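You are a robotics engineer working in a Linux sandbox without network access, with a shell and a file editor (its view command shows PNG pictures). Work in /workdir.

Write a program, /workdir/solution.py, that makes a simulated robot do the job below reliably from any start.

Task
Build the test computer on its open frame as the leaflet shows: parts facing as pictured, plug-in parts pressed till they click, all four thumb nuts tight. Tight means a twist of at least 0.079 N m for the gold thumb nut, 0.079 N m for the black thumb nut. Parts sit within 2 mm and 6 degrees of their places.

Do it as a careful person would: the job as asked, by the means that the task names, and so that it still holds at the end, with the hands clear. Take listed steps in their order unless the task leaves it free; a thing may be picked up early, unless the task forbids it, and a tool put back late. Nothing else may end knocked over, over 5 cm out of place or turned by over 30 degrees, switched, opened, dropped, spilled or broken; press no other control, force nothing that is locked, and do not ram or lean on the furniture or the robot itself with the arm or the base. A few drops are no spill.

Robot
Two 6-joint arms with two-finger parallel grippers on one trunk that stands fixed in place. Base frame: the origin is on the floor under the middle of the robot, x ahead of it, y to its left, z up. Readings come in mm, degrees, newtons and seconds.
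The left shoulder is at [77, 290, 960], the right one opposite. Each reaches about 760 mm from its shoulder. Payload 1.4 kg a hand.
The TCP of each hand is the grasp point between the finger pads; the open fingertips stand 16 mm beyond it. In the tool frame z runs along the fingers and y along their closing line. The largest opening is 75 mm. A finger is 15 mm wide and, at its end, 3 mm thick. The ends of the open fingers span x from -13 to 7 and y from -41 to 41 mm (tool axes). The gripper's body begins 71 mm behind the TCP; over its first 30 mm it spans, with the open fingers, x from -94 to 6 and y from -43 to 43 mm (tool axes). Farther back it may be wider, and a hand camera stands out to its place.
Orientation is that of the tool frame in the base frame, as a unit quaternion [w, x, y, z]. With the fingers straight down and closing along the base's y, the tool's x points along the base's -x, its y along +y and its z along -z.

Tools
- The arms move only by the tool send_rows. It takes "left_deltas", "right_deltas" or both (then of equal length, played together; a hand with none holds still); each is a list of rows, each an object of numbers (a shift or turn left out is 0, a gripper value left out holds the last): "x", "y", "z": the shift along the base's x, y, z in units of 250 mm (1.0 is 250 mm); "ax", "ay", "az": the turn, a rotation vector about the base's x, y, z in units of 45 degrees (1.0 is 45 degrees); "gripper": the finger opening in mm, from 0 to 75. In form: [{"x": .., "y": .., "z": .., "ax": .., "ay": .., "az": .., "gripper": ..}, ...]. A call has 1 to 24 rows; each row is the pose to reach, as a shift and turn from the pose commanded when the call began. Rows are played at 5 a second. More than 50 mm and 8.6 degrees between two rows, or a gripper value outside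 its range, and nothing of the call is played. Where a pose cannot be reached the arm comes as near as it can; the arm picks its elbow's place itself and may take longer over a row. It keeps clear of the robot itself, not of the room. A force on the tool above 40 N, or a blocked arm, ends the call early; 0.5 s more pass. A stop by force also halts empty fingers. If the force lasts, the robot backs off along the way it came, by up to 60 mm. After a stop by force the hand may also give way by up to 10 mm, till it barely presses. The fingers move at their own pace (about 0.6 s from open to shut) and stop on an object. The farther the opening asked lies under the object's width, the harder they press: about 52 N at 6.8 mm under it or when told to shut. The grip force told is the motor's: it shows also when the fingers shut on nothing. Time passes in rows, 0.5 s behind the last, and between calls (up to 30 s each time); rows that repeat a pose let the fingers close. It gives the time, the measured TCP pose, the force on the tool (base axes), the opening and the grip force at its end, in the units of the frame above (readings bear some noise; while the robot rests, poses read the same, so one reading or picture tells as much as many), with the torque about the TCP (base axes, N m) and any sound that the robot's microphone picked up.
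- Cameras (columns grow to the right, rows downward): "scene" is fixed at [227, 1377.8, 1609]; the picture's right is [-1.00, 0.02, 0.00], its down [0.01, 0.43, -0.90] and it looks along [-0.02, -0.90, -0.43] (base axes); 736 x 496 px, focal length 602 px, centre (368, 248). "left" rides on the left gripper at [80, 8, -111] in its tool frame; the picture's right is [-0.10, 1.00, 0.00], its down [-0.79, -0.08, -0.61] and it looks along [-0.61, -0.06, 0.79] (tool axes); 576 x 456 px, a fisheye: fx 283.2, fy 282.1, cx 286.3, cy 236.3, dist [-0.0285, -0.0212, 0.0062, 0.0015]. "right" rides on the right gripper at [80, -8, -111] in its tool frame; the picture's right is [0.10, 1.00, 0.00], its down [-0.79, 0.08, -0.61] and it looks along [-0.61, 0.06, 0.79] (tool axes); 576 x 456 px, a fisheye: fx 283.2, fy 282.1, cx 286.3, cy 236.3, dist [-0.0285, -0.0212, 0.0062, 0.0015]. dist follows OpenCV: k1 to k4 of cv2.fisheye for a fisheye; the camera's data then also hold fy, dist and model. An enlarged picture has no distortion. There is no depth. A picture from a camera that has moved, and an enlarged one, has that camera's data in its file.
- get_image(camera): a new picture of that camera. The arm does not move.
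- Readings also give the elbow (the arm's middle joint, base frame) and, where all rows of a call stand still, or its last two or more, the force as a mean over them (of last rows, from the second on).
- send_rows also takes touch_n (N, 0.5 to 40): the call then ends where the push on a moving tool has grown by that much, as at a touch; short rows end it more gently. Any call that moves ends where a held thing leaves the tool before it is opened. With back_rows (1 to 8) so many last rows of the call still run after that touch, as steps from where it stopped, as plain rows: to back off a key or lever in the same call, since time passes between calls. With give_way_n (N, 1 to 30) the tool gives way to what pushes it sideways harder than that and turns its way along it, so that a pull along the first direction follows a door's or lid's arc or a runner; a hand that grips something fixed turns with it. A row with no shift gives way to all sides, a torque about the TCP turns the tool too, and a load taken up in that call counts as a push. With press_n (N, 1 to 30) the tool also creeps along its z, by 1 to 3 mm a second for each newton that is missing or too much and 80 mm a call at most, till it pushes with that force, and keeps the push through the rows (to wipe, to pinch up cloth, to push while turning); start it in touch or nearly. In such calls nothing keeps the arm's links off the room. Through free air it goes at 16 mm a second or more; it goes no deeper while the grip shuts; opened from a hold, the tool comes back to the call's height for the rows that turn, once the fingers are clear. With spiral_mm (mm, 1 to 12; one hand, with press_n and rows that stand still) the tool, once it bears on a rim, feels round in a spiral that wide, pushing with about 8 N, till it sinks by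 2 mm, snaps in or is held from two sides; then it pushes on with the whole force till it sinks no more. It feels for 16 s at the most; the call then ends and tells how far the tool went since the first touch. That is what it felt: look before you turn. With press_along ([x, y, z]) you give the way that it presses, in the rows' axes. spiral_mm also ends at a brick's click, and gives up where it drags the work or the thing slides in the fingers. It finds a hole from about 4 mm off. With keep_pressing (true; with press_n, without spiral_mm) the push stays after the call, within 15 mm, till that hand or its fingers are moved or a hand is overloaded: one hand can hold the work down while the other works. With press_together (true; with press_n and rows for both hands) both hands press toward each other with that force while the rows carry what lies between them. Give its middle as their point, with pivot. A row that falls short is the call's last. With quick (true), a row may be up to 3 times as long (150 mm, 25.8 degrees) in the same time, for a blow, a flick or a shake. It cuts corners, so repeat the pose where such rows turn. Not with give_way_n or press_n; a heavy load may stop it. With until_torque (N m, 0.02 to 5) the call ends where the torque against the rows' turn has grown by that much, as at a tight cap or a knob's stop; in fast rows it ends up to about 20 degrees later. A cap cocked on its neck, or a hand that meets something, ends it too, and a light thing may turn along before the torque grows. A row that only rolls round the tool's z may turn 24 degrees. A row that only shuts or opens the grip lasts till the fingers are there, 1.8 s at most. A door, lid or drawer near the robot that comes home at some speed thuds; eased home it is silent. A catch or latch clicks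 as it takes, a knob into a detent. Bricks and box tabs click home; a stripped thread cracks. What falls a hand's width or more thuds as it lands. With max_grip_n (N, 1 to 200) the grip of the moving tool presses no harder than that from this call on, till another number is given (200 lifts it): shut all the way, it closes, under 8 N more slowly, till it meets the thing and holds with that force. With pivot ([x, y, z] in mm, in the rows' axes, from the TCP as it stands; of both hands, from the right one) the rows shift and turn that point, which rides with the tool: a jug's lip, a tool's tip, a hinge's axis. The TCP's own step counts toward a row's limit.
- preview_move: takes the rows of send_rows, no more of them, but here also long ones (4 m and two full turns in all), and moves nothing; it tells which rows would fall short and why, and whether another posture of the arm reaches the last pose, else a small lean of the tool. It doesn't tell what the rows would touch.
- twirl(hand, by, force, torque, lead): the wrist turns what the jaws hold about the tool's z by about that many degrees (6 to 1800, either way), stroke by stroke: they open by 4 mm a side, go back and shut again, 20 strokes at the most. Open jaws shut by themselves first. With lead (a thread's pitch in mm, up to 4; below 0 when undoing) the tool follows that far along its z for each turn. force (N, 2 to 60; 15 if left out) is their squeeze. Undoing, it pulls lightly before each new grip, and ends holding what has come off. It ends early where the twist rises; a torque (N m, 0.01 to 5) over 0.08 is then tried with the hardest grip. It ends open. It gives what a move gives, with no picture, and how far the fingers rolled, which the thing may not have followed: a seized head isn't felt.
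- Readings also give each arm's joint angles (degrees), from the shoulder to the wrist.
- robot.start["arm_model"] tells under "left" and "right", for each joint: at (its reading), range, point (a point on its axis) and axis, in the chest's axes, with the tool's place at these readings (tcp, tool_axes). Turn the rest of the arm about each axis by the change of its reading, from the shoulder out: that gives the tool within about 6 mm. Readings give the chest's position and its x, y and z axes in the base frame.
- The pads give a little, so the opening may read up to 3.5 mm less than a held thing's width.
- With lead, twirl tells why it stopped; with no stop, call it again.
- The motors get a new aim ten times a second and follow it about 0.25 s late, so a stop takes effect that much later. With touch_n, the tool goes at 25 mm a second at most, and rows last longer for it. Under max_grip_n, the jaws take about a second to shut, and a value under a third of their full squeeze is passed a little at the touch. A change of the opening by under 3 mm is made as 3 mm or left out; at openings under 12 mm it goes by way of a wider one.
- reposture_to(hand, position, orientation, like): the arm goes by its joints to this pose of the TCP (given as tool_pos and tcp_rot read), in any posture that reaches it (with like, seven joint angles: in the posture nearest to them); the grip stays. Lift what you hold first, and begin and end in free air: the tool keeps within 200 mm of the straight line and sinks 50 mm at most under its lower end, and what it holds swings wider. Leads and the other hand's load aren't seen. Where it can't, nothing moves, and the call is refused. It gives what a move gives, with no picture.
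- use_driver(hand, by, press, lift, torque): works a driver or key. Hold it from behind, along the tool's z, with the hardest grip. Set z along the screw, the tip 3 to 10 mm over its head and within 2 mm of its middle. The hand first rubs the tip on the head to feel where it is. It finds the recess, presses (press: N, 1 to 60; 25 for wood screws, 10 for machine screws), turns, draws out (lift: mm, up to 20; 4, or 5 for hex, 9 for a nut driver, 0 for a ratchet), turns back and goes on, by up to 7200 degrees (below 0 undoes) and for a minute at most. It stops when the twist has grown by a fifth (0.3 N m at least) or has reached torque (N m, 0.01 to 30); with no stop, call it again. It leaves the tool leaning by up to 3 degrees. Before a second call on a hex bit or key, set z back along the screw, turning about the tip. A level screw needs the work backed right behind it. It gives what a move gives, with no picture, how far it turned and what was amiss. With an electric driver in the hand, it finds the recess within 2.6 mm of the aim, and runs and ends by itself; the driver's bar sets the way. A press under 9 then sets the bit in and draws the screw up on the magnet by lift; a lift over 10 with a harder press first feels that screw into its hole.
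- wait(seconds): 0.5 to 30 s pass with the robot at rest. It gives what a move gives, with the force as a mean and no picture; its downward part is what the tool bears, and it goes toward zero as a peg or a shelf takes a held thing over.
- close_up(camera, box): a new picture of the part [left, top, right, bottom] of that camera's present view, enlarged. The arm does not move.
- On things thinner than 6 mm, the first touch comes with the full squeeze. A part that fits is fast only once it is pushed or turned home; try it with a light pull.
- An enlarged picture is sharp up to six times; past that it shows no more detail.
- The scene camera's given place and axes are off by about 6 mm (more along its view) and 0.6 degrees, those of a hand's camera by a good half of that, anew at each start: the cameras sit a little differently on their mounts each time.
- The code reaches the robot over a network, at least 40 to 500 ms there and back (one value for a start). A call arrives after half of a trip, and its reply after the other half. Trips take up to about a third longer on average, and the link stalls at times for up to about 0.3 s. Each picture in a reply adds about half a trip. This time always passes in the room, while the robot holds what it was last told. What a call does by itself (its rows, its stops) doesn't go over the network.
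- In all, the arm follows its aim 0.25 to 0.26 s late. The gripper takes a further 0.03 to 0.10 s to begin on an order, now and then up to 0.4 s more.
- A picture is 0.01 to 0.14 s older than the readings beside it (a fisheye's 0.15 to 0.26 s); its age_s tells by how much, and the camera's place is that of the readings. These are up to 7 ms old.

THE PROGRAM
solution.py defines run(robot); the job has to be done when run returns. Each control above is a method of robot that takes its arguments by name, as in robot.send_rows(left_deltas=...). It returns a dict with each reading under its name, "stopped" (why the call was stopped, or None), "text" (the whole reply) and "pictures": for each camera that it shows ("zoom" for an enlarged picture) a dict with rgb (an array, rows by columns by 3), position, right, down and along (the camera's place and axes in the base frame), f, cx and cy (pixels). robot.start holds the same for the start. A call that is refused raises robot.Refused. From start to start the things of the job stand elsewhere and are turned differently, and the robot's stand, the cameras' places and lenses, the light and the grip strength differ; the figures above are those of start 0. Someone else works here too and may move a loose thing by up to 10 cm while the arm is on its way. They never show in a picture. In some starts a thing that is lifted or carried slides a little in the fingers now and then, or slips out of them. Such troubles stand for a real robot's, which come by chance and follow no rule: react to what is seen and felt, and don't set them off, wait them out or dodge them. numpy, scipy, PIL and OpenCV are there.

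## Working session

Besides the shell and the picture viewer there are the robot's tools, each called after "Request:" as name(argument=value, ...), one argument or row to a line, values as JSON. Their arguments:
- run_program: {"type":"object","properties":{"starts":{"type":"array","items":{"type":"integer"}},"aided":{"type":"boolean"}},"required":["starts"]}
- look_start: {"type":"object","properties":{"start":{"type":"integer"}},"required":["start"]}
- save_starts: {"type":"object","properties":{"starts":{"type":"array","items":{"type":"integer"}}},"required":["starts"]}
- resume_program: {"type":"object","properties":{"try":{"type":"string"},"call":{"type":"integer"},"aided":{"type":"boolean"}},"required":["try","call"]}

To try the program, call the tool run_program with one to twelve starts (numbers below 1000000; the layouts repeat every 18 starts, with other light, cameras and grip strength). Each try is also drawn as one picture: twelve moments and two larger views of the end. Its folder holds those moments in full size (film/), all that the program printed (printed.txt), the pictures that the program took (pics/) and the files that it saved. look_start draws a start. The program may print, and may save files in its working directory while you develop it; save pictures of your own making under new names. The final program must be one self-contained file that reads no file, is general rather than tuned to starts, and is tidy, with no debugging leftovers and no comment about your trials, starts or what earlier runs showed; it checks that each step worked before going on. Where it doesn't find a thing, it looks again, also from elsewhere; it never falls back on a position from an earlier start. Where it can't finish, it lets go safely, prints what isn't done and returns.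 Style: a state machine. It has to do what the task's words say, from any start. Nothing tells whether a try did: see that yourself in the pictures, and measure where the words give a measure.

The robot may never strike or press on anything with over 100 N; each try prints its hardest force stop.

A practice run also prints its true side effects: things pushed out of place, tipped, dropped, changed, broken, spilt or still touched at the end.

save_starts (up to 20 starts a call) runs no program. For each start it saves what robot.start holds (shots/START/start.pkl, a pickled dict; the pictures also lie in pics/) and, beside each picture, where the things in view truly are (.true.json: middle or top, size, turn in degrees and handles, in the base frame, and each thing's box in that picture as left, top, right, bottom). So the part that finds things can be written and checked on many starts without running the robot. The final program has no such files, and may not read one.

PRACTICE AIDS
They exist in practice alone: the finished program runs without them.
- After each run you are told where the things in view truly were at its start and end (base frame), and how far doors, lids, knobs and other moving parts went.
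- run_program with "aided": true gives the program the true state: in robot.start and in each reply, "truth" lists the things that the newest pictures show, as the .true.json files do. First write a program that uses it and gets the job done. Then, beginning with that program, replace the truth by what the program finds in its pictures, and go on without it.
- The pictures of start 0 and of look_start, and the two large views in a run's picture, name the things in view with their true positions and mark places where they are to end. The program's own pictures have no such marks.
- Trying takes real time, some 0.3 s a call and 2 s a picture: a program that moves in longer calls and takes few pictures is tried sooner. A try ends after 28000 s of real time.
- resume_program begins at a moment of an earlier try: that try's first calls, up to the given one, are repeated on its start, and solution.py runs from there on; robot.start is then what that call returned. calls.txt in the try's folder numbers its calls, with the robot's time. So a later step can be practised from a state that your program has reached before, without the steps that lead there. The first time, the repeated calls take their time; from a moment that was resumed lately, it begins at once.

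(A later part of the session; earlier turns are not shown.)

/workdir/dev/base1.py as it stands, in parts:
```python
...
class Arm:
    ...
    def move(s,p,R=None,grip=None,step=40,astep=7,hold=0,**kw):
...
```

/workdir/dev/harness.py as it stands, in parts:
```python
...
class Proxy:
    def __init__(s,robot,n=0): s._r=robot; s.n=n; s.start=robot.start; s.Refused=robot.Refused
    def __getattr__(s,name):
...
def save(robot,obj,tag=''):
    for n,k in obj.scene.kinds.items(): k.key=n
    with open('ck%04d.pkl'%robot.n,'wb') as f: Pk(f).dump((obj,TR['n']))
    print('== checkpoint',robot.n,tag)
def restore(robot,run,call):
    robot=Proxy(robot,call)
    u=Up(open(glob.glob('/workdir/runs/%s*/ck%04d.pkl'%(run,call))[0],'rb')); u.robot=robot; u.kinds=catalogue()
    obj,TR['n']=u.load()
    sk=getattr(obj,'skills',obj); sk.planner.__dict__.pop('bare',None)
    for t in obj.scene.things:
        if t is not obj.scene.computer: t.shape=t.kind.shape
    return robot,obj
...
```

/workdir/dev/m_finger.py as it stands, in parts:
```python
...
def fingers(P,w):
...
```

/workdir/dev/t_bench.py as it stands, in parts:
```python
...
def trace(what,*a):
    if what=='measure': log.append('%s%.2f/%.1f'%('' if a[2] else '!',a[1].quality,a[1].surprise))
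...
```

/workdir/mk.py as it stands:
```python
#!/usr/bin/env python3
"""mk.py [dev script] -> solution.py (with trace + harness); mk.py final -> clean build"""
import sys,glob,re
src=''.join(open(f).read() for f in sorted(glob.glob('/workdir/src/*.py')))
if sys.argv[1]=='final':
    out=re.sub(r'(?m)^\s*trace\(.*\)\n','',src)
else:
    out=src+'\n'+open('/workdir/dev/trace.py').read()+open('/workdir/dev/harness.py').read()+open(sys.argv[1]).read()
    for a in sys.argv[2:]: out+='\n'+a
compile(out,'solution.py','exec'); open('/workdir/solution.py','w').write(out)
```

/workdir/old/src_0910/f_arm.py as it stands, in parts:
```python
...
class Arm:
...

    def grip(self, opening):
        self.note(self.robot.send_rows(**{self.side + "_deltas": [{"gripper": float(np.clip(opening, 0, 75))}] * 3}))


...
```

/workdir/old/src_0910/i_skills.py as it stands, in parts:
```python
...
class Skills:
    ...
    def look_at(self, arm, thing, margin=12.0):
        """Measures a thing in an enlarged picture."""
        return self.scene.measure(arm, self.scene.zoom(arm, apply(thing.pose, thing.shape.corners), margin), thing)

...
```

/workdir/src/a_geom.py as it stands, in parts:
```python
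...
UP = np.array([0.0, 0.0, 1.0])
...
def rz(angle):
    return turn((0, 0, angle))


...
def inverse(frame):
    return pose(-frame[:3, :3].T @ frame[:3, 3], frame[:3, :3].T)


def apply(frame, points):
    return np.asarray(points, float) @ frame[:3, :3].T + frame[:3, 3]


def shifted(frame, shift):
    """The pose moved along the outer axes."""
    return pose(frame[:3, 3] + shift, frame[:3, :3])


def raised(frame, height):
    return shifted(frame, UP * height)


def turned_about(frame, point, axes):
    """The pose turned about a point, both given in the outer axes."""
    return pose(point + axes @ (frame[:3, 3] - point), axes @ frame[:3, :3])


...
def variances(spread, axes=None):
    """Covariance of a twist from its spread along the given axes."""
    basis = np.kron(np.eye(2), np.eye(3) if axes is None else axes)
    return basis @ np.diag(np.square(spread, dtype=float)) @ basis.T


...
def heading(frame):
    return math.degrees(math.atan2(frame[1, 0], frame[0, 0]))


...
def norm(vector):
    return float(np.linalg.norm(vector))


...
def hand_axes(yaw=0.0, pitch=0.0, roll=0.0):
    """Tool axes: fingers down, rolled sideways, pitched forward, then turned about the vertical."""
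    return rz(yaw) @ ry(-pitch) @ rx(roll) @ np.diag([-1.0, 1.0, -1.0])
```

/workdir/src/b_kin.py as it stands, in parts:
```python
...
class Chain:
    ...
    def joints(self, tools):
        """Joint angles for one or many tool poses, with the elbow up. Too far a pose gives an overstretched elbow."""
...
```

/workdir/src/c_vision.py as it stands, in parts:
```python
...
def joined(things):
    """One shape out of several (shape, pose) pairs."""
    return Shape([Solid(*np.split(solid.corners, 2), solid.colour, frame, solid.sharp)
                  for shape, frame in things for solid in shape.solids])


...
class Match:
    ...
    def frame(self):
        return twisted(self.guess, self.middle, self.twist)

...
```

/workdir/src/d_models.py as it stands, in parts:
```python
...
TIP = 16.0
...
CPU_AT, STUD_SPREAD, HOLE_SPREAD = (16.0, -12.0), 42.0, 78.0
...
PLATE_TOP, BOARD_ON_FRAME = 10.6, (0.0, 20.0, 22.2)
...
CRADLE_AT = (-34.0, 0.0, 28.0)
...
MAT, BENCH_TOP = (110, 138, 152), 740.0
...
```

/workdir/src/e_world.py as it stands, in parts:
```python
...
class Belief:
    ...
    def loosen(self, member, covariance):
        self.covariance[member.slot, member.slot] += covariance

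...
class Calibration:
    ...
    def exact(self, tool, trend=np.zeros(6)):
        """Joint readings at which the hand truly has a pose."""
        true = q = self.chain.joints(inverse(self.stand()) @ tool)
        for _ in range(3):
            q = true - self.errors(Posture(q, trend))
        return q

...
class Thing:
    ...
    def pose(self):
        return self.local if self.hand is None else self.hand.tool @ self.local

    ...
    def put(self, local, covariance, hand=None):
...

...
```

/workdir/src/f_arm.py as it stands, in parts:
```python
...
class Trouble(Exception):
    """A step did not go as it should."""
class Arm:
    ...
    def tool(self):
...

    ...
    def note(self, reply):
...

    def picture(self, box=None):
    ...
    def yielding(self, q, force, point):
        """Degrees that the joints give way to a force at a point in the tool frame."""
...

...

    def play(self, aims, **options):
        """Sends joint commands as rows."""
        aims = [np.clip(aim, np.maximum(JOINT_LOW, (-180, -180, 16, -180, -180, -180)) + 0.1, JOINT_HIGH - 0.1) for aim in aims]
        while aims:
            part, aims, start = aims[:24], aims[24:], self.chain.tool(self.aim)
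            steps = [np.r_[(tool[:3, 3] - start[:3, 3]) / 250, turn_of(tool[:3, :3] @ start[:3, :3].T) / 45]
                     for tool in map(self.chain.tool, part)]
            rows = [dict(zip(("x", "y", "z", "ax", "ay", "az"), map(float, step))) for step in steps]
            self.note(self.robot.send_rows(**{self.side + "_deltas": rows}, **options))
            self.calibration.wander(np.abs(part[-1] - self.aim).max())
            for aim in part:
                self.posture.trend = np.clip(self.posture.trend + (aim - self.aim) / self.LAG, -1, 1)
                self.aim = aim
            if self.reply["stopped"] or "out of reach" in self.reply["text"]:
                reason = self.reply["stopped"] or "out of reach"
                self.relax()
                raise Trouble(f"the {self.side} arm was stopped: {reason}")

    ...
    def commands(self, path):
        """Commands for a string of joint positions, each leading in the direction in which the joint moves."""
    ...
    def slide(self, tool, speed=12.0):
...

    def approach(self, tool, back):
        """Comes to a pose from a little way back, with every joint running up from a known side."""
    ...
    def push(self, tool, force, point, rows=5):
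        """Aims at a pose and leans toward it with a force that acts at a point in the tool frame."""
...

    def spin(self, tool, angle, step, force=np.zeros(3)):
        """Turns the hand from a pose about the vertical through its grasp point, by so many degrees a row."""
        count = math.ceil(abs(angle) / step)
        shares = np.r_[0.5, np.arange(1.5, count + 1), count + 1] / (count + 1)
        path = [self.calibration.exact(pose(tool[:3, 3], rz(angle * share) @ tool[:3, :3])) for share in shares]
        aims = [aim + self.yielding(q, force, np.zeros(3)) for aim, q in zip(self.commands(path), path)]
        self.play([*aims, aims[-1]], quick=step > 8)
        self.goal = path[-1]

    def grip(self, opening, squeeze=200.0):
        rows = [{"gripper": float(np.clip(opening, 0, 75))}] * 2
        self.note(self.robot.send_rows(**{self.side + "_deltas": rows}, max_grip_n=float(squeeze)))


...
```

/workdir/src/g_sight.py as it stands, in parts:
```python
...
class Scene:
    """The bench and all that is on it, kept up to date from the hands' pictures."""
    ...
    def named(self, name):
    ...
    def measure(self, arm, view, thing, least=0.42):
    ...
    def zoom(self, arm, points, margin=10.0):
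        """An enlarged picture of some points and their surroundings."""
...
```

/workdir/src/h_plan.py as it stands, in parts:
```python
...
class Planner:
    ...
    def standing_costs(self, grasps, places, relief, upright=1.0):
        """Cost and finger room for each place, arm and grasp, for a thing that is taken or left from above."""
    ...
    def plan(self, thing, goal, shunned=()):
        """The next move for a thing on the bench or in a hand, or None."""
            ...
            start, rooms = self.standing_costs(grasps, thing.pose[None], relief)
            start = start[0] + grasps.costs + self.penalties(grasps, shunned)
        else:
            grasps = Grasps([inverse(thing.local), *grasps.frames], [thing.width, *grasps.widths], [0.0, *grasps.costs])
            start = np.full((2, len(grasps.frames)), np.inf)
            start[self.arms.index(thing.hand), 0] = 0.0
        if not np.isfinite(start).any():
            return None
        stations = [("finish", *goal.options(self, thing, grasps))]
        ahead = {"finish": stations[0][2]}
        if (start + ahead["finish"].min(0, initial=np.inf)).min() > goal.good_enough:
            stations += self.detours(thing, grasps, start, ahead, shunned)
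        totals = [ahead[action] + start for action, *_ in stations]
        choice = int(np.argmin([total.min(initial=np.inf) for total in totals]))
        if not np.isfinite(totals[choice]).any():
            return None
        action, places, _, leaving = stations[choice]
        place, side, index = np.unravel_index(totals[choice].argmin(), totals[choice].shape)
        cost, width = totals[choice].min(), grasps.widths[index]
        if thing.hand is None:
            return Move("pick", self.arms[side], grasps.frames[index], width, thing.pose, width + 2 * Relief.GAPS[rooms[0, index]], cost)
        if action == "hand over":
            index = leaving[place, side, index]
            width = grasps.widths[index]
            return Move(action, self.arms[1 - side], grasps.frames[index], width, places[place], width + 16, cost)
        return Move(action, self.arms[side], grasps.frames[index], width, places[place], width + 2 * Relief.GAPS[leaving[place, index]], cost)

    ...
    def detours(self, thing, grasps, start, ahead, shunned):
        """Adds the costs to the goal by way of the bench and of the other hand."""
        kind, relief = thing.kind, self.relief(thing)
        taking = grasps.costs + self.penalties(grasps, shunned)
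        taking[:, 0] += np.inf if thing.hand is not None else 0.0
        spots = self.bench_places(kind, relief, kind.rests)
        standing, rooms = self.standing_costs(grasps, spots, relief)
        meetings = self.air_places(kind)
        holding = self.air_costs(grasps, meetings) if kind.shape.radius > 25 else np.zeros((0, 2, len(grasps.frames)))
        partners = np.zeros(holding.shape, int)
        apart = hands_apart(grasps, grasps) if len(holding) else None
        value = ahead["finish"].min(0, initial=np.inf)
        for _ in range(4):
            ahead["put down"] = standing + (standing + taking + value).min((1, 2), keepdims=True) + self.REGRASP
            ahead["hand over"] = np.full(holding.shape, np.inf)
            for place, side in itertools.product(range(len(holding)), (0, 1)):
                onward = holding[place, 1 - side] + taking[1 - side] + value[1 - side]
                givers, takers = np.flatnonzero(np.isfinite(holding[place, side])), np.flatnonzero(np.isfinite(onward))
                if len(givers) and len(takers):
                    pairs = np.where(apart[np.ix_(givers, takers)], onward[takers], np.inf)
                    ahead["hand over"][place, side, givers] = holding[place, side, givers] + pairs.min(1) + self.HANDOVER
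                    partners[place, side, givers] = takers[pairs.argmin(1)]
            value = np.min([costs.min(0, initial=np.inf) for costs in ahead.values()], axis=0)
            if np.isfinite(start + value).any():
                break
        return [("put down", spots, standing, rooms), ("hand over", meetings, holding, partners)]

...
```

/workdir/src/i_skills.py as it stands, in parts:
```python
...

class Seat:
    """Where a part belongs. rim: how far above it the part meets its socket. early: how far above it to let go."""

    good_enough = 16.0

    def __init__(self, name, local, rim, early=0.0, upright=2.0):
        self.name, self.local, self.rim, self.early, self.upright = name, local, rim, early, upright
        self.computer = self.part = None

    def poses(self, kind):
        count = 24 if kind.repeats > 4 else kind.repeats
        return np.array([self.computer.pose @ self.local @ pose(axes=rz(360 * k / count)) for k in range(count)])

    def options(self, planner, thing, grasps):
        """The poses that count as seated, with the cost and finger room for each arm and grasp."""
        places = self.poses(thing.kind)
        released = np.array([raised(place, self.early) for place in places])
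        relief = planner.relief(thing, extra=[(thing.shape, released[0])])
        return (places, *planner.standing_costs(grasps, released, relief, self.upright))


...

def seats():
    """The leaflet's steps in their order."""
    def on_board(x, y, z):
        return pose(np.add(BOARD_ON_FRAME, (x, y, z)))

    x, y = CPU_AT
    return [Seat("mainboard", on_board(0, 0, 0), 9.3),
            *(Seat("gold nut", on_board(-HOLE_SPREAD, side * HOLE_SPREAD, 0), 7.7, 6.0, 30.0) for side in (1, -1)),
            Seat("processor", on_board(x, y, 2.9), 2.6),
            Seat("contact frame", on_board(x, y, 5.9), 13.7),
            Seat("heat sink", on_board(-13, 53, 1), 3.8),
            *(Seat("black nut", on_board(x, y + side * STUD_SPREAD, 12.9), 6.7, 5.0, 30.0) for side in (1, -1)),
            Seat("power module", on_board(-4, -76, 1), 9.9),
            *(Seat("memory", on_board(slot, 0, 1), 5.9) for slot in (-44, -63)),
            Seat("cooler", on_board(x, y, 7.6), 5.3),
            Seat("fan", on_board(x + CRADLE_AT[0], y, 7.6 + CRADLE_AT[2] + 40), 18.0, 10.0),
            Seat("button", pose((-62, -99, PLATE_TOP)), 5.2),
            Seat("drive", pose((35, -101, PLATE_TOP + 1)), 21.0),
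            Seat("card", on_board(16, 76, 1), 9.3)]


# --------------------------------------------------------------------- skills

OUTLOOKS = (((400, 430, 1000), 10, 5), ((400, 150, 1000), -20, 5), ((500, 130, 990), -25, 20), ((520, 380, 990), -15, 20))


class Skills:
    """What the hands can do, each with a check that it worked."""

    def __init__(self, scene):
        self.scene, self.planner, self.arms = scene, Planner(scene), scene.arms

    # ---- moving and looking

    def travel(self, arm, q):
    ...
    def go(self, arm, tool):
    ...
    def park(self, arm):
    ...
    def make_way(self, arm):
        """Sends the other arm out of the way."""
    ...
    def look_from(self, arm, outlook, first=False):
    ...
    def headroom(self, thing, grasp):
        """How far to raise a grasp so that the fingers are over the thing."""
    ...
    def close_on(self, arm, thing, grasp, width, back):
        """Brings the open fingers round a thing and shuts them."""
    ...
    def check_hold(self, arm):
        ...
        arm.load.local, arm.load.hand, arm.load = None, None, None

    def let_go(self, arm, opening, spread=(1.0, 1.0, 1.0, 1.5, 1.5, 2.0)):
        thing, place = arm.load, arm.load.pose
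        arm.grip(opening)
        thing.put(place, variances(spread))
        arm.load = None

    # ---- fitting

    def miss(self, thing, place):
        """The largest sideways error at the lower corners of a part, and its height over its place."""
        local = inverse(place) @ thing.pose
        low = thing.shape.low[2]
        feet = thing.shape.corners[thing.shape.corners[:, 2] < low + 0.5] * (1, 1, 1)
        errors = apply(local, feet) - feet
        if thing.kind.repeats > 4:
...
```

```bash
cd /workdir
cat src/c_vision.py | sed -n 150,480p
```

```text
    count = len(flat)
    flat = np.vstack([flat, np.zeros((-count % 512, 2), np.float32)]).reshape(-1, 512, 2)
    values = cv2.remap(image, flat, None, cv2.INTER_LINEAR, borderMode=cv2.BORDER_REPLICATE)
    return values.reshape(-1, *image.shape[2:])[:count].reshape(*np.shape(pixels)[:-1], *image.shape[2:])


def tones(rgb):
    """Brightness and two colour axes that do not change with exposure."""
    logs = np.log(np.maximum(rgb, 0) + 12.0)
    red, green, blue = logs[..., 0], logs[..., 1], logs[..., 2]
    return np.stack([(red + green + blue) / 3, red - blue, green - (red + blue) / 2], -1)


def likeness(seen, expected):
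    """How well seen colours agree with expected ones, from 0 to 1; one half where none is expected."""
    want = tones(np.nan_to_num(expected, nan=100.0))
    miss = tones(seen) - want
    slack = 0.13 + 0.3 * np.hypot(want[..., 1], want[..., 2])
    dimming = np.where(miss[..., 0] < 0, 0.62, 0.48)
    value = np.exp(-0.5 * ((miss[..., 0] / dimming) ** 2 + (miss[..., 1] ** 2 + miss[..., 2] ** 2) / slack ** 2))
    return np.where(np.isnan(expected[..., 0]), 0.5, value)


class View:
    """A picture, its lens and the camera's pose."""

    def __init__(self, picture, eye=None, gain=(1.0, 1.0, 1.0)):
        self.rgb = picture["rgb"].astype(np.float32) * np.float32(gain)
        self.size = np.array(self.rgb.shape[1::-1])
        self.focal = np.array([picture["f"], picture.get("fy", picture["f"])], float)
        self.centre = np.array([picture["cx"], picture["cy"]], float) - 0.5
        self.dist = np.array(picture["dist"], float) if "dist" in picture else None
        axes = np.array([picture["right"], picture["down"], picture["along"]], float).T
        self.read = pose(picture["position"], Rotation.from_matrix(axes).as_matrix())
        self.eye = self.read if eye is None else eye
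        self.blurs = {}

    def bent(self, angle):
        square = angle * angle
        k = self.dist
        return angle * (1 + square * (k[0] + square * (k[1] + square * (k[2] + square * k[3]))))

    def project(self, points):
        local = (points - self.eye[:3, 3]) @ self.eye[:3, :3]
        if self.dist is None:
            return local[..., :2] / np.maximum(local[..., 2:], 1.0) * self.focal + self.centre
        off = np.hypot(local[..., :1], local[..., 1:2]) + 1e-9
        return local[..., :2] / off * self.bent(np.arctan2(off, local[..., 2:])) * self.focal + self.centre

    def rays(self, pixels):
        flat = (np.asarray(pixels, float) - self.centre) / self.focal
        if self.dist is None:
            return unit(np.concatenate([flat, np.ones_like(flat[..., :1])], -1)) @ self.eye[:3, :3].T
        off = np.linalg.norm(flat, axis=-1, keepdims=True) + 1e-9
        angle = off.copy()
        for _ in range(6):
            angle = np.minimum(angle + off - self.bent(angle), 1.5)
        return np.concatenate([flat / off * np.sin(angle), np.cos(angle)], -1) @ self.eye[:3, :3].T

    def on_level(self, pixels, height):
        rays = self.rays(pixels)
        return self.eye[:3, 3] + rays * (height - self.eye[2, 3]) / np.minimum(rays[..., 2:], -1e-3)

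    def shows(self, pixels, border=3.0):
        inside = ((pixels > border) & (pixels < self.size - 1 - border)).all(-1)
        if self.dist is not None:
            inside &= np.linalg.norm(pixels - self.centre, axis=-1) < 0.97 * self.focal[0] - border
        return inside

    def grain(self, point):
        """Millimetres to a pixel at a point."""
        across = unit(np.cross(point - self.eye[:3, 3], self.eye[:3, 1]))
        return 1.0 / max(norm(self.project(point + across) - self.project(point)), 1e-3)

    def blurred(self, sigma):
        sigma = max(0.7, round(sigma * 2) / 2)
        if sigma not in self.blurs:
            self.blurs[sigma] = cv2.GaussianBlur(self.rgb, (0, 0), sigma)
        return self.blurs[sigma]


# -------------------------------------------------------------- model fitting

def shaded(colour, normal):
    return colour * np.maximum(0.62 + 0.38 * normal[:, 2:], 0.45)


def points_along(ends, step):
    """Evenly spaced points on a set of edges, with the index of the edge for each."""
    lengths = np.linalg.norm(ends[:, 1] - ends[:, 0], axis=1)
    totals = np.cumsum(lengths)
    marks = np.arange(step / 2, lengths.sum(), step)
    edge = np.minimum(np.searchsorted(totals, marks), len(totals) - 1)
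    share = 1 - (totals[edge] - marks) / lengths[edge]
    return ends[edge, 0] + (ends[edge, 1] - ends[edge, 0]) * share[:, None], edge


class Outline:
    """Points on those edges of a shape that a view should show, with the colours on either side."""

    def __init__(self, view, shape, frame, others=(), most=500):
        origin = view.eye[:3, 3]
        facing = shape.normals @ apply(inverse(frame), origin) > shape.offsets
        front = facing[shape.faces]
        ends = shape.edges[np.where(shape.soft, front[:, 0] != front[:, 1], front.any(1))]
        step = np.linalg.norm(ends[:, 1] - ends[:, 0], axis=1).sum() / 1500 + 0.01
        points = apply(frame, points_along(ends, step)[0])
        points = points[view.shows(view.project(points))]
        self.grain = view.grain(np.median(points, axis=0)) if len(points) else 1e3
        local, edge = points_along(ends, max(3.0 * self.grain, step * len(points) / (3 * most)))
        keep = view.shows(view.project(apply(frame, local)))
        edge, local = edge[keep], local[keep]
        along = unit(ends[edge, 1] - ends[edge, 0])
        points = apply(frame, local)
        reach = np.linalg.norm(points - origin, axis=1)
        across = np.cross(unit(points - origin), along @ frame[:3, :3].T)
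        usable = np.linalg.norm(across, axis=1) > 0.2
        across = unit(across)
        sides = np.vstack([points + across * k for k in (-0.03, 0.03, -1.5 * self.grain, 1.5 * self.grain)])
        depth, colour, normal, which = (a.reshape(4, len(points), *a.shape[1:]) for a in
                                        cast([(shape, frame), *others], origin, unit(sides - origin), 3.0))
        usable &= (np.abs(depth[:2].min(0) - reach) < 0.6) & (which[:2] == 0).any(0)
        usable &= ~((which[2:] != 0) & (depth[2:] < reach - 3)).any(0)
        usable &= ~(np.isnan(colour[2:, :, 0]) & (which[2:] == 0)).any(0)
        same = (colour[2] == colour[3]).all(1)
        usable &= ~((colour[0] == colour[1]).all(1) & ((normal[0] * normal[1]).sum(1) > 0.85))
        usable &= ~(same & ((normal[2] * normal[3]).sum(1) > 0.85))
        self.points, self.along, self.across = local[usable], along[usable], across[usable] @ frame[:3, :3]
        self.before, self.after = shaded(colour[2], normal[2])[usable], shaded(colour[3], normal[3])[usable]
        change = np.nan_to_num(self.after - self.before)
        self.signed = (np.linalg.norm(change, axis=1) > 45) & ~same[usable]
        self.toward = unit(change)
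        self.weight = np.where(self.signed, 1.0, np.where(same[usable], 0.35, 0.7))
        self.view, self.frame = view, frame

    def in_picture(self):
        """Pixel, direction along the edge and direction across it for each point."""
        points, axes = apply(self.frame, self.points), self.frame[:3, :3]
        pixels = self.view.project(points)
        along = unit(self.view.project(points + 0.1 * self.along @ axes.T) - pixels)
        across = along[:, ::-1] * (1, -1)
        side = self.view.project(points + 0.1 * self.across @ axes.T) - pixels
        return pixels, along, across * np.sign((across * side).sum(1))[:, None]

    def slopes(self, middle):
        """Pixels that each point moves across its edge for a twist about a middle."""
        points = apply(self.frame, self.points)
        pixels, _, across = self.in_picture()
        slope = np.stack([((self.view.project(points + 0.1 * e) - pixels) * across).sum(1) * 10 for e in np.eye(3)], 1)
        return np.hstack([slope, np.radians(np.cross(points - middle, slope))])

    def strength(self, before, after):
        """How much colours on the two sides of each point look like its edge, from 0 to 1."""
        change = after - before
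        size = np.linalg.norm(change, axis=-1)
        size = np.where(self.signed, np.maximum((change * self.toward).sum(-1), 0), size)
        return size / (size + 8.0 + 0.1 * (before + after).mean(-1))

    def profiles(self, offsets, sigma):
        """Edge evidence at the given pixel offsets across each point's edge."""
        pixels, along, across = self.in_picture()
        image = self.view.blurred(sigma)
        pitch = offsets[1] - offsets[0]
        near, far = max(1, round(sigma / pitch)), max(2, round(2.2 * sigma / pitch))
        stretch = offsets[0] + pitch * np.arange(-far, len(offsets) + far)
        spots = pixels + stretch[:, None, None] * across
        line = sum(sample(image, spots + k * sigma * along) for k in (-1.5, 0, 1.5)) / 3
        count = len(offsets)
        score = self.strength(line[far - near:far - near + count], line[far + near:far + near + count])
        score = score ** 2 * (0.3 + 0.7 * np.sqrt(likeness(line[:count], self.before) *
                                                 likeness(line[2 * far:], self.after)))
        return (score * self.view.shows(spots[far:far + count])).T

    def rate(self, frames, blur):
        """Edge evidence for poses near the outline's own. blur: in millimetres."""
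        if len(self.points) < 4:
            return np.zeros(len(frames))
        sigma = min(max(0.8, blur / self.grain), 10.0)
        image = self.view.blurred(sigma)
        across = self.in_picture()[2] * 1.3 * sigma
        pixels = self.view.project(placed(frames, self.points))
        before, after = sample(image, pixels - across), sample(image, pixels + across)
        value = self.strength(before, after) * (0.15 + 0.85 * np.sqrt(
            likeness(before, self.before) * likeness(after, self.after)))
        return value * self.view.shows(pixels) @ self.weight / (self.weight.sum() + 3)


class Pattern:
    """Points on a shape and round it, with the colours that a view should show there."""

    def __init__(self, view, shape, frame, others=(), across=18):
        origin = view.eye[:3, 3]
        pixels = view.project(apply(frame, np.vstack([shape.corners, shape.edges.mean(1)])))
        margin = 0.1 * np.ptp(pixels, axis=0).max() + 1
        low, high = np.maximum(pixels.min(0) - margin, 0), np.minimum(pixels.max(0) + margin, view.size)
        step = math.sqrt(np.prod(np.maximum(high - low, 1))) / across
        grid = np.stack(np.meshgrid(*(np.arange(a, max(b, a + 1), step) for a, b in zip(low, high))), -1)
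        rays = view.rays(grid.reshape(-1, 2))
        depth, colour, normal, which = cast([(shape, frame), *others], origin, rays, 3.0)
        own = which == 0
        near = cv2.dilate(own.reshape(grid.shape[:2]).astype(np.uint8), np.ones((5, 5))).ravel() > 0
        distance = norm(apply(frame, shape.middle) - origin)
        keep = near & ~np.isnan(colour[:, 0]) & view.shows(grid.reshape(-1, 2))
        keep &= own | (depth > distance - shape.radius)
        depth = np.where(own, depth, np.minimum(depth, distance + shape.radius))
        self.points = apply(inverse(frame), origin + rays[keep] * depth[keep, None])
        self.colours, self.own = shaded(colour, normal)[keep], own[keep]
        _, kind, counts = np.unique(np.c_[colour, own][keep], axis=0, return_inverse=True, return_counts=True)
        self.weight = 1 / np.sqrt(counts[kind.ravel()] + 6.0)
        self.view = view

    def rate(self, frames):
        """Agreement of the colours for poses near the pattern's own, from 0 to 1."""
        if self.own.sum() < 4:
            return np.zeros(len(frames))
        pixels = self.view.project(placed(frames, self.points))
        value = likeness(sample(self.view.blurred(0.7), pixels), self.colours)
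        value = np.where(self.view.shows(pixels), value, 0.3)
        inner, outer = self.weight * self.own, self.weight * ~self.own
        return value @ inner / inner.sum() * np.sqrt((value @ outer + 0.3) / (outer.sum() + 0.4))


def peaks(scores, offsets):
    """Keeps only the local maxima of each profile, at their exact offsets."""
    left, centre, right = scores[:, :-2], scores[:, 1:-1], scores[:, 2:]
    top = (centre > left) & (centre >= right)
    exact = 0.5 * (left - right) / np.minimum(left - 2 * centre + right, -1e-9)
    return centre * top, offsets[1:-1] + np.clip(exact, -0.5, 0.5) * (offsets[1] - offsets[0])


class Match:
    """The pose of a shape in some views, found from a guess and its covariance (twists about the shape's middle)."""

    def __init__(self, views, shape, guess, covariance, others=(), most=400):
        self.views, self.shape, self.guess, self.others, self.most = views, shape, guess, others, most
        self.middle = apply(guess, shape.middle)
        self.prior = self.covariance = covariance
        self.twist, self.support, self.count = np.zeros(6), 0.0, 0

    @property
    def frame(self):
        return twisted(self.guess, self.middle, self.twist)

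    @property
    def surprise(self):
        return math.sqrt(self.twist @ np.linalg.solve(self.prior, self.twist))

    def outlines(self, most):
        found = [Outline(view, self.shape, self.frame, self.others, most) for view in self.views]
        return [outline for outline in found if len(outline.points) >= 4]

    def colouring(self):
        """How well the colours agree at the fitted pose."""
        patterns = [Pattern(view, self.shape, self.frame, self.others) for view in self.views]
        seen = [pattern.own.sum() * 1.0 for pattern in patterns]
        return sum(p.rate(self.frame[None])[0] * n for p, n in zip(patterns, seen)) / (sum(seen) + 1)

    def solve(self):
        """Searches as widely as the covariance asks for, then draws the shape onto the edges."""
        outlines = self.outlines(120)
        if not outlines:
            return self
        slopes = np.vstack([outline.slopes(self.middle) * outline.grain for outline in outlines])
        doubt = math.sqrt(np.mean((slopes @ self.prior * slopes).sum(1)))
        if doubt < 0.8:
            return self.refine(3.0 * doubt)
        trials = []
        for twist in self.search(outlines, slopes, doubt):
            trial = copy.copy(self)
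            trial.twist = twist
            trials.append(trial.refine(max(1.8, 0.15 * doubt)))
        return max(trials, key=lambda trial: trial.support - 0.004 * trial.surprise ** 2)

    def search(self, outlines, slopes, doubt):
        """Promising twists, by drawing ever closer samples round the best ones."""
        random = np.random.default_rng(0)
        root = np.linalg.cholesky(self.prior)
        sizes, ways = np.linalg.eigh(root.T @ slopes.T @ slopes @ root / len(slopes))
        root, sizes = root @ ways, np.sqrt(np.maximum(sizes, 1e-6))
        across = int(np.clip(self.shape.radius / 8, 18, 50))
        patterns = [Pattern(outline.view, self.shape, self.guess, self.others, across) for outline in outlines]
        best, width = np.zeros((1, 6)), 1.3 * doubt
        finest = max(0.5, min(outline.grain for outline in outlines))
        while True:
            steps = random.normal(size=(400, 6)) * np.minimum(width / sizes, 1.3 / len(best) ** 0.3)
            draws = np.vstack([best, best[random.integers(len(best), size=400)] + steps * random.uniform(0.3, 1, (400, 1))])
            frames = twisted(self.guess, self.middle, draws @ root.T)
            scores = sum(outline.rate(frames, 0.2 * width) for outline in outlines)
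            scores += sum(pattern.rate(frames) for pattern in patterns) * min(width / finest / 3, 2.0)
            scores = scores / len(outlines) - 0.002 * (draws ** 2).sum(1)
            order = np.argsort(-scores)
            best = draws[spaced(draws * sizes, order, 0.35 * width, 8)]
            width *= 0.8 if doubt > 8 else 0.55
            if width < finest:
                close = order[scores[order] > 0.88 * scores.max()]
                return draws[spaced(draws * sizes, close if len(close) else order, 2 * finest, 2)] @ root.T

    def refine(self, reach):
        """Draws the shape onto the edges that lie within a reach in millimetres."""
        prior = np.linalg.inv(self.prior)
        while True:
            outlines = self.outlines(self.most)
            if not outlines:
                self.support, self.count, self.covariance = 0.0, 0, self.prior
                return self
            lines = []
            for outline in outlines:
                wide = max(reach / outline.grain, 3.0)
                offsets = np.linspace(-wide - 1, wide + 1, int(min(4 * wide, 40)) // 2 * 2 + 5)
                scores = outline.profiles(offsets, max(0.8, min(wide / 6, 0.5 / outline.grain)))
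                lines.append((outline.slopes(self.middle + self.twist[:3]), *peaks(scores, offsets), outline.weight, wide))
            step = np.zeros(6)
            for narrow in (0.6, 0.6, 0.45, 0.45, 0.3, 0.3, 0.25):
                information, pull, found, total = prior.copy(), -prior @ self.twist, 0.0, 0.0
                for rows, scores, places, weight, wide in lines:
                    width = max(narrow * wide, 0.9)
                    chance = scores * np.exp(-0.5 * ((places - (rows @ step)[:, None]) / width) ** 2)
                    mass = chance.sum(1)
                    target = (chance * places).sum(1) / (mass + 1e-12)
                    trust = weight * mass / (mass + 0.05)
                    scale = min(1.0, 40.0 / weight.sum()) * trust / (0.7 * width) ** 2
                    information += (rows.T * scale) @ rows
                    pull += rows.T @ (scale * target)
                    found, total = found + trust.sum(), total + weight.sum()
                step = np.linalg.solve(information, pull)
            self.twist = self.twist + step
            self.support, self.count, self.covariance = found / total, int(total), np.linalg.inv(information)
            finest = 3.0 * min(outline.grain for outline in outlines)
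            if reach <= finest:
                return self
            reach = max(reach / 2.2, 0.9 * finest)
```

```bash
cd /workdir && python3 - <<'EOF'
s=open('src/i_skills.py').read()
a=s.index("    # ---- fitting")
s=s[:a]+'''    def put_down(self, move):
        arm, thing = move.arm, move.arm.load
        self.make_way(arm)
        self.go(arm, raised(move.place, 22.0) @ inverse(thing.local))
        self.check_hold(arm)
        self.scene.belief.loosen(thing, SLIDING)
        self.scene.look_at(arm, thing, 0.4)
        arm.approach(raised(move.place, 4.0) @ inverse(thing.local), 10.0 * UP)
        arm.slide(raised(move.place, -2.5) @ inverse(thing.local), 2.5)
        self.ease(arm)
        self.let_go(arm, move.opening)
        thing.local = settled(thing.kind, thing.local, BENCH_TOP)
        self.withdraw(arm, self.headroom(thing, inverse(thing.pose) @ arm.tool))

    def hand_over(self, move, thing):
        giver, taker, scene = thing.hand, move.arm, self.scene
        self.make_way(giver)
        self.go(giver, move.place @ inverse(thing.local))
        self.check_hold(giver)
        scene.belief.loosen(thing, SLIDING)
        scene.look_at(giver, thing, 0.4)
        taker.grip(move.opening)
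        self.go(taker, thing.pose @ move.grasp @ pose((0, 0, -55)))
        if not scene.look_at(taker, thing, 0.4):
            raise Trouble(f"the {taker.side} hand does not see the {thing.name} in the other one")
        taker.slide(thing.pose @ move.grasp @ pose((0, 0, -12)))
        width = thing.width
        self.close_on(taker, thing, move.grasp, move.width, -10.0 * taker.tool[:3, 2])
        giver.load = None
        taker.slide(taker.tool)
        giver.grip(width + 14)
        giver.slide(giver.tool @ pose((0, 0, -55)), 10.0)
        self.park(giver)
        self.check_hold(taker)

    def ease(self, arm):
        arm.push(arm.tool, np.zeros(3), np.zeros(3), 3)

    def withdraw(self, arm, height=40.0):
        arm.slide(raised(arm.tool, height), 8.0)

    # ---- fitting

    def place(self, seat):
        return self.scene.computer.pose @ seat.local

    def miss(self, thing, seat):
        """The largest sideways error at the lower corners of a part, and their heights over its place."""
        feet = thing.shape.corners[thing.shape.corners[:, 2] < thing.shape.low[2] + 0.5]
        if thing.kind.repeats > 4:
            feet = feet.mean(0, keepdims=True)
        errors = apply(inverse(self.place(seat)) @ thing.pose, feet) - feet
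        return errors[np.hypot(errors[:, 0], errors[:, 1]).argmax(), :2], errors[:, 2]

    def sight_in(self, arm, thing, seat):
        """Measures a part and the computer in one picture."""
        scene = self.scene
        points = apply(thing.pose, thing.shape.corners)
        points = np.vstack([points[points[:, 2] < points[:, 2].min() + 70], self.place(seat)[:3, 3]])
        scene.belief.loosen(thing, SLIDING)
        scene.belief.loosen(scene.computer, variances((0.1, 0.1, 0.02, 0.02, 0.02, 0.05)))
        view = scene.zoom(arm, points, 22.0) if thing.shape.radius < 100 else scene.picture(arm)
        return [scene.measure(arm, view, item, least) for item, least in ((scene.computer, 0.42), (thing, 0.36))]

    def hover(self, arm, thing, seat, nudge):
        """Brings a held part just over its socket."""
        for attempt in range(5):
            arm.approach(shifted(self.place(seat), nudge + UP * (seat.rim + 2.5)) @ inverse(thing.local), 10.0 * UP)
            if attempt == 0:
                self.sight_in(arm, thing, seat)
            across, heights = self.miss(thing, seat)
            trace("hover", across, heights.min(), heights.max(), arm.goal - arm.posture.q)
            if norm(across - nudge[:2] @ self.place(seat)[:2, :2]) < 0.6 + 0.1 * attempt:
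                return

    def lower(self, arm, thing, seat, height, nudge=np.zeros(3)):
        """Aims a held part at a height over its place. Gives the height that it gets to."""
        arm.slide(shifted(self.place(seat), nudge + UP * height) @ inverse(thing.local), 2.5)
        across, heights = self.miss(thing, seat)
        trace("lower", across, heights.min(), heights.max(), arm.force, arm.heard)
        return heights.max()

    def bear_down(self, arm, thing, seat, force):
        """Presses a held part straight down where it stands. Gives the height that it gets to."""
        arm.push(arm.tool, -force * UP, apply(thing.local, (0, 0, thing.shape.low[2])))
        across, heights = self.miss(thing, seat)
        trace("bear", force, across, heights.min(), heights.max(), arm.force, arm.heard)
        return heights.max()

    def carry_to(self, arm, thing, seat):
        self.make_way(arm)
        self.go(arm, raised(self.place(seat), seat.rim + 16.0) @ inverse(thing.local))
        self.check_hold(arm)
        found, held = self.sight_in(arm, thing, seat)
        if not found:
            raise Trouble("the computer is not where it was")

    def insert(self, arm, thing, seat):
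        """Gets a held part into its socket, trying a little to each side if it lands on the rim."""
        for x, y in NUDGES:
            nudge = self.place(seat)[:3, :3] @ (x, y, 0)
            self.hover(arm, thing, seat, nudge)
            self.lower(arm, thing, seat, seat.rim - 4.0, nudge)
            if self.bear_down(arm, thing, seat, 4.0) < seat.rim - min(2.2, 0.55 * seat.rim):
                return
        raise Trouble(f"the {thing.name} does not go into its place")

    def press_home(self, arm, thing, seat):
        """Presses a held part ever harder until it clicks."""
        for force in seat.forces:
            self.bear_down(arm, thing, seat, force)
            if "click" in arm.heard:
                return True
        return False

    def fit(self, move, seat):
        """Sets a held part into its place and lets go of it."""
        arm, thing = move.arm, move.arm.load
        self.carry_to(arm, thing, seat)
        self.insert(arm, thing, seat)
        self.lower(arm, thing, seat, seat.early - 1.5)
        seat.clicked = "click" in arm.heard or self.press_home(arm, thing, seat)
        self.ease(arm)
        self.let_go(arm, move.opening)
        self.withdraw(arm, self.headroom(thing, inverse(thing.pose) @ arm.tool))

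    # ---- thumb nuts

    def over_stud(self, arm, seat, roll, height):
        """The upright hand pose with a wrist roll and the fingertips at a height over a nut's place."""
        point = self.place(seat)[:3, 3]
        way = point - arm.chain.base
        return pose(point + UP * (height + TIP), hand_axes(math.degrees(math.atan2(way[1], way[0])) + roll))

    def start_nut(self, arm, thing, seat):
        """Gets a held nut onto its stud and turns it until it holds against a light pull."""
        for x, y in NUDGES:
            nudge = self.place(seat)[:3, :3] @ (x, y, 0)
            self.hover(arm, thing, seat, nudge)
            self.lower(arm, thing, seat, seat.rim - 4.0, nudge)
            self.bear_down(arm, thing, seat, 4.0)
            start = shifted(self.place(seat), UP * 3.0) @ inverse(thing.local)
            start = pose(start[:3, 3], arm.tool[:3, :3])
            angle = -ROLL - arm.chain.mirror * arm.posture.q[5]
            arm.spin(start, angle, 7.0, -4.0 * UP, thing.pose[:3, 3])
            low = self.miss(thing, seat)[1].max()
            arm.push(arm.tool, 6.0 * UP, np.zeros(3))
            high = self.miss(thing, seat)[1].max()
            trace("start nut", low, high, arm.force)
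            if high < low + 1.8 and low < seat.rim - 2.0:
                self.ease(arm)
                return
            self.withdraw(arm, 12.0)
            arm.spin(arm.tool, -angle, 12.0)
        raise Trouble(f"the {thing.name} does not catch its thread")

    def run_down(self, arm, seat):
        """Turns a started nut stroke by stroke until the wrist feels it tight."""
        ends = [self.over_stud(arm, seat, roll, seat.early) for roll in (-ROLL, ROLL)]
        arm.slide(ends[0], 5.0)
        for _ in range(18):
            arm.spin(ends[0], 2 * ROLL, 20.0, opening=21.0)
            arm.spin(ends[1], -2 * ROLL, 15.0, opening=0.0)
            twist = arm.chain.mirror * (arm.posture.q[5] - arm.aim[5])
            trace("stroke", twist, arm.moment[2], arm.opening, (arm.tool - ends[0])[:3, 3], arm.heard)
            if arm.opening < 10.0:
                raise Trouble("the nut has left its stud")
            if twist > 1.5:
                return
        raise Trouble("the nut does not get tight")

    def fasten(self, move, seat):
        arm, thing = move.arm, move.arm.load
        self.carry_to(arm, thing, seat)
        self.start_nut(arm, thing, seat)
        self.let_go(arm, 21.0)
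        self.run_down(arm, seat)
        arm.grip(21.0)
        thing.put(self.place(seat), variances((0.3, 0.3, 1.5, 0.5, 0.5, 1.0)))
        seat.clicked = True
        self.withdraw(arm, 25.0)

    def inspect(self, arm, thing, seat):
        """Looks at a part that has been let go of. Gives its sideways error and its height over its place."""
        arm.grip(75)
        if not all(self.sight_in(arm, thing, seat)):
            thing.local = None
            raise Trouble(f"the {thing.name} is not seen in its place")
        across, heights = self.miss(thing, seat)
        trace("inspect", across, heights.min(), heights.max())
        return norm(across), heights.max()

    def join(self, thing, seat):
        """Makes a fitted part one with the computer."""
        computer = self.scene.computer
        computer.shape = joined([(computer.shape, pose()), (thing.shape, seat.local)])
        self.scene.things.remove(thing)
        thing.local = None
'''
s=s.replace('''OUTLOOKS = (''','''SLIDING = variances((0.2, 0.05, 0.2, 0.1, 0.5, 0.1))
NUDGES = ((0, 0), (0, 0), (0.9, 0), (-0.9, 0), (0, 0.9), (0, -0.9), (1.3, 1.3), (-1.3, -1.3), (1.3, -1.3), (-1.3, 1.3))
ROLL = 105.0
OUTLOOKS = (''')
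s=s.replace('''class Skills:''','''def settled(kind, frame, floor):
    """The resting pose nearest to a pose."""
    best = None
    for rest, k in itertools.product(kind.rests, range(kind.repeats)):
        rest = rest @ pose(axes=rz(360 * k / kind.repeats))
        swing = frame[:3, :3] @ rest[:3, :3].T
        if best is None or swing[2, 2] > best[0]:
            best = swing[2, 2], pose(axes=rz(heading(swing))) @ rest
    return shifted(best[1], np.r_[(apply(frame, kind.centre) - apply(best[1], kind.centre))[:2], floor])


class Skills:''')
a=s.index("class Seat:"); b=s.index("    def poses(self")
s=s[:a]+'''class Seat:
    """Where a part belongs. rim: how far above it the part meets its socket. early: how far above it to let go."""

    good_enough = 16.0

    def __init__(self, computer, name, local, rim, forces=(), early=0.0):
        self.computer, self.name, self.local, self.rim, self.forces, self.early = computer, name, local, rim, forces, early
        self.screwed, self.clicked = "nut" in name, False

'''+s[b:]
s=s.replace("        return (places, *planner.standing_costs(grasps, released, relief, self.upright))",
'''        costs, rooms = planner.standing_costs(grasps, released, relief, 300.0 if self.screwed else 2.0)
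        if self.screwed:
            for k, arm in enumerate(planner.arms):
                costs[:, k] += np.abs(arm.chain.mirror * arm.chain.joints(released[:, None] @ grasps.frames)[..., 5] - 90.0) / 10
        return places, costs, rooms''')
a=s.index("def seats():"); b=s.index("# --------------------------------------------------------------------- skills")
s=s[:a]+'''def seats(computer):
    """The leaflet's steps in their order."""
    def on_board(x, y, z):
        return pose(np.add(BOARD_ON_FRAME, (x, y, z)))

    x, y = CPU_AT
    firm = (8, 14, 20, 26, 32)
    steps = [("mainboard", on_board(0, 0, 0), 9.3),
             *(("gold nut", on_board(-HOLE_SPREAD, side * HOLE_SPREAD, 0), 7.7, (), 8.5) for side in (1, -1)),
             ("processor", on_board(x, y, 2.9), 2.6, (8, 14)),
             ("contact frame", on_board(x, y, 5.9), 13.7, (8, 14)),
             ("heat sink", on_board(-13, 53, 1), 3.8, firm),
             *(("black nut", on_board(x, y + side * STUD_SPREAD, 12.9), 6.7, (), 6.5) for side in (1, -1)),
             ("power module", on_board(-4, -76, 1), 9.9, firm),
             *(("memory", on_board(slot, 0, 1), 5.9, firm) for slot in (-44, -63)),
             ("cooler", on_board(x, y, 7.6), 5.3, firm),
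             ("fan", on_board(x + CRADLE_AT[0], y, 7.6 + CRADLE_AT[2] + 40), 18.0, firm),
             ("button", pose((-62, -99, PLATE_TOP)), 5.2, firm),
             ("drive", pose((35, -101, PLATE_TOP + 1)), 21.0, firm),
             ("card", on_board(16, 76, 1), 9.3, firm)]
    return [Seat(computer, *step) for step in steps]


'''+s[b:]
s=s.replace("released = np.array([raised(place, self.early) for place in places])","released = np.array([raised(place, 3.5 if self.screwed else self.early) for place in places])")
open('src/i_skills.py','w').write(s)

s=open('src/f_arm.py').read()
a=s.index("    def spin("); b=s.index("    def grip(")
s=s[:a]+'''    def spin(self, tool, angle, step, force=np.zeros(3), middle=None, opening=None):
        """Turns the hand from a pose about a vertical axis, by so many degrees a row, after setting the fingers."""
        count, middle = math.ceil(abs(angle) / step), tool[:3, 3] if middle is None else middle
        shares = np.r_[0.5, np.arange(1.5, count + 1), count + 1] / (count + 1)
        path = [self.calibration.exact(turned_about(tool, middle, rz(angle * share))) for share in shares]
        aims = [aim + self.yielding(q, force, np.zeros(3)) for aim, q in zip(self.commands(path), path)]
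        self.play([self.aim] * (opening is not None) + [*aims, aims[-1]], opening, quick=step > 7)
        self.goal = path[-1]

'''+s[b:]
s=s.replace("    def play(self, aims, **options):","    def play(self, aims, opening=None, **options):")
s=s.replace('''            self.note(self.robot.send_rows(**{self.side + "_deltas": rows}, **options))
            self.calibration.wander''','''            if opening is not None:
                rows[0]["gripper"] = opening
            self.note(self.robot.send_rows(**{self.side + "_deltas": rows}, **options))
            self.calibration.wander''')
s=s.replace('''    def grip(self, opening, squeeze=200.0):
        rows = [{"gripper": float(np.clip(opening, 0, 75))}] * 2
        self.note(self.robot.send_rows(**{self.side + "_deltas": rows}, max_grip_n=float(squeeze)))''','''    def grip(self, opening):
        self.note(self.robot.send_rows(**{self.side + "_deltas": [{"gripper": float(np.clip(opening, 0, 75))}] * 2}))''')
open('src/f_arm.py','w').write(s)
EOF
cat > src/j_job.py <<'EOF'


# ------------------------------------------------------------------- the job

class Job:
    """The build as a state machine. Each state is a method that gives the name of the next one."""

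    PATIENCE = 8

    def __init__(self, robot):
        self.robot, self.scene = robot, Scene(robot)
        self.skills = Skills(self.scene)
        self.planner, self.arms = self.skills.planner, self.scene.arms
        self.steps = seats(self.scene.computer)
        self.goal = self.thing = self.move = None
        self.state, self.troubles, self.searches, self.shunned = "survey", 0, 0, []

    def advance(self):
        try:
            self.state = getattr(self, self.state)()
        except (Trouble, self.robot.Refused) as trouble:
            print(f"Trouble in '{self.state}': {trouble}")
            self.troubles += 1
            self.state = None if self.state == "finish" else "recover" if self.troubles < self.PATIENCE else "finish"

    def survey(self):
        for arm in self.arms:
            self.skills.park(arm)
        for arm, outlook in itertools.product(self.arms, OUTLOOKS):
            self.skills.look_from(arm, outlook, first=True)
        return "choose"

    def choose(self):
        """Takes up the next step of the leaflet, with the part that is easiest to get."""
        if not self.steps:
            return "finish"
        self.goal = self.steps[0]
        things = [thing for thing in self.scene.named(self.goal.name) if thing.local is not None]
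        if not things or self.scene.computer.local is None:
            return "search"
        held = [thing for thing in things if thing.hand is not None]
        moves = [(self.planner.plan(thing, self.goal, self.shunned), thing) for thing in held or things]
        self.move, self.thing = min(moves, key=lambda entry: entry[0].cost if entry[0] else np.inf)
        trace("choose", self.thing.name, *((self.move.action, self.move.arm.side, self.move.cost, self.move.opening, (self.move.place @ self.move.grasp)[:3, 2:].T) if self.move else ()))
        return self.move.action if self.move else "coax"

    def search(self):
        """Looks round for a thing that has gone missing, from another place each time."""
        self.searches += 1
        if self.searches > 3 * len(OUTLOOKS):
            raise Trouble(f"no {self.goal.name} is to be seen")
        self.skills.look_from(self.arms[self.searches % 2], OUTLOOKS[self.searches // 2 % len(OUTLOOKS)])
        return "choose"

    def coax(self):
        raise Trouble(f"the {self.thing.name} cannot be got hold of")

    def pick(self):
        self.skills.pick(self.move, self.thing)
        return "choose"

    def put_down(self):
        self.skills.put_down(self.move)
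        return "choose"

    def hand_over(self):
        self.skills.hand_over(self.move, self.thing)
        return "choose"

    def deliver(self):
        self.goal.local = inverse(self.scene.computer.pose) @ self.move.place
        (self.skills.fasten if self.goal.screwed else self.skills.fit)(self.move, self.goal)
        return "check"

    def check(self):
        across, height = self.skills.inspect(self.move.arm, self.thing, self.goal)
        if across > 2.0 or height > 2.0:
            raise Trouble(f"the {self.thing.name} does not sit right")
        self.skills.join(self.thing, self.goal)
        self.steps.pop(0)
        self.troubles, self.searches, self.shunned = 0, 0, []
        return "choose"

    def recover(self):
        return "finish"

    def finish(self):
        for step in self.steps:
            print(f"Not done: the {step.name}")


def run(robot):
    job = Job(robot)
    while job.state is not None:
        job.advance()
EOF
sed -i 's/"finish"/"deliver"/g; s/"put down"/"put_down"/g; s/"hand over"/"hand_over"/g' src/h_plan.py
python3 - <<'EOF'
s=open('/workdir/dev/harness.py').read()
s+='''
def drive(robot,job,until=None,stop_on_trouble=True,skip=()):
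    """runs the state machine with checkpoints"""
    t0=time.time()
    while job.state is not None:
        st=job.state
        while job.state=='choose' and job.steps and job.steps[0].name in skip: job.steps.pop(0)
        if st not in('choose',): save(robot,job,'%s %s t=%.0f real=%.0f'%(st,job.thing and job.thing.name,robot.last['t'] if robot.last else 0,time.time()-t0))
        if until and until(job): return
        if st=='recover' and stop_on_trouble: return
        job.advance()
    print('END calls',robot.n,'t',robot.last['t'],'real %.0f'%(time.time()-t0))
def fresh(job,keep=False):
    """new step definitions for a restored job"""
    new=seats(job.scene.computer); n=len(job.steps); 
    new=new[len(new)-n:]
    if n and job.goal is job.steps[0]:
        new[0].local=job.goal.local; new[0].clicked=job.goal.clicked; job.goal=new[0]
    job.steps=new
'''
s=s.replace("def __init__(s,robot,n=0): s._r=robot;","def __init__(s,robot,n=0): s.last=None; s._r=robot;")
open('/workdir/dev/harness.py','w').write(s)
EOF
cat > dev/y6.py <<'EOF'
def run(robot):
    robot,K=restore(robot,'026_start10',88); S=K.scene
    job=Job.__new__(Job); job.robot,job.scene,job.skills,job.planner,job.arms=robot,S,K,K.planner,S.arms
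    job.steps=seats(S.computer)[1:]; job.goal=job.thing=job.move=None; job.state,job.troubles,job.searches,job.shunned='choose',0,0,[]
    drive(robot,job,skip=('gold nut','black nut'))
EOF
./mk.py dev/y6.py
```

```text
(no output)
```

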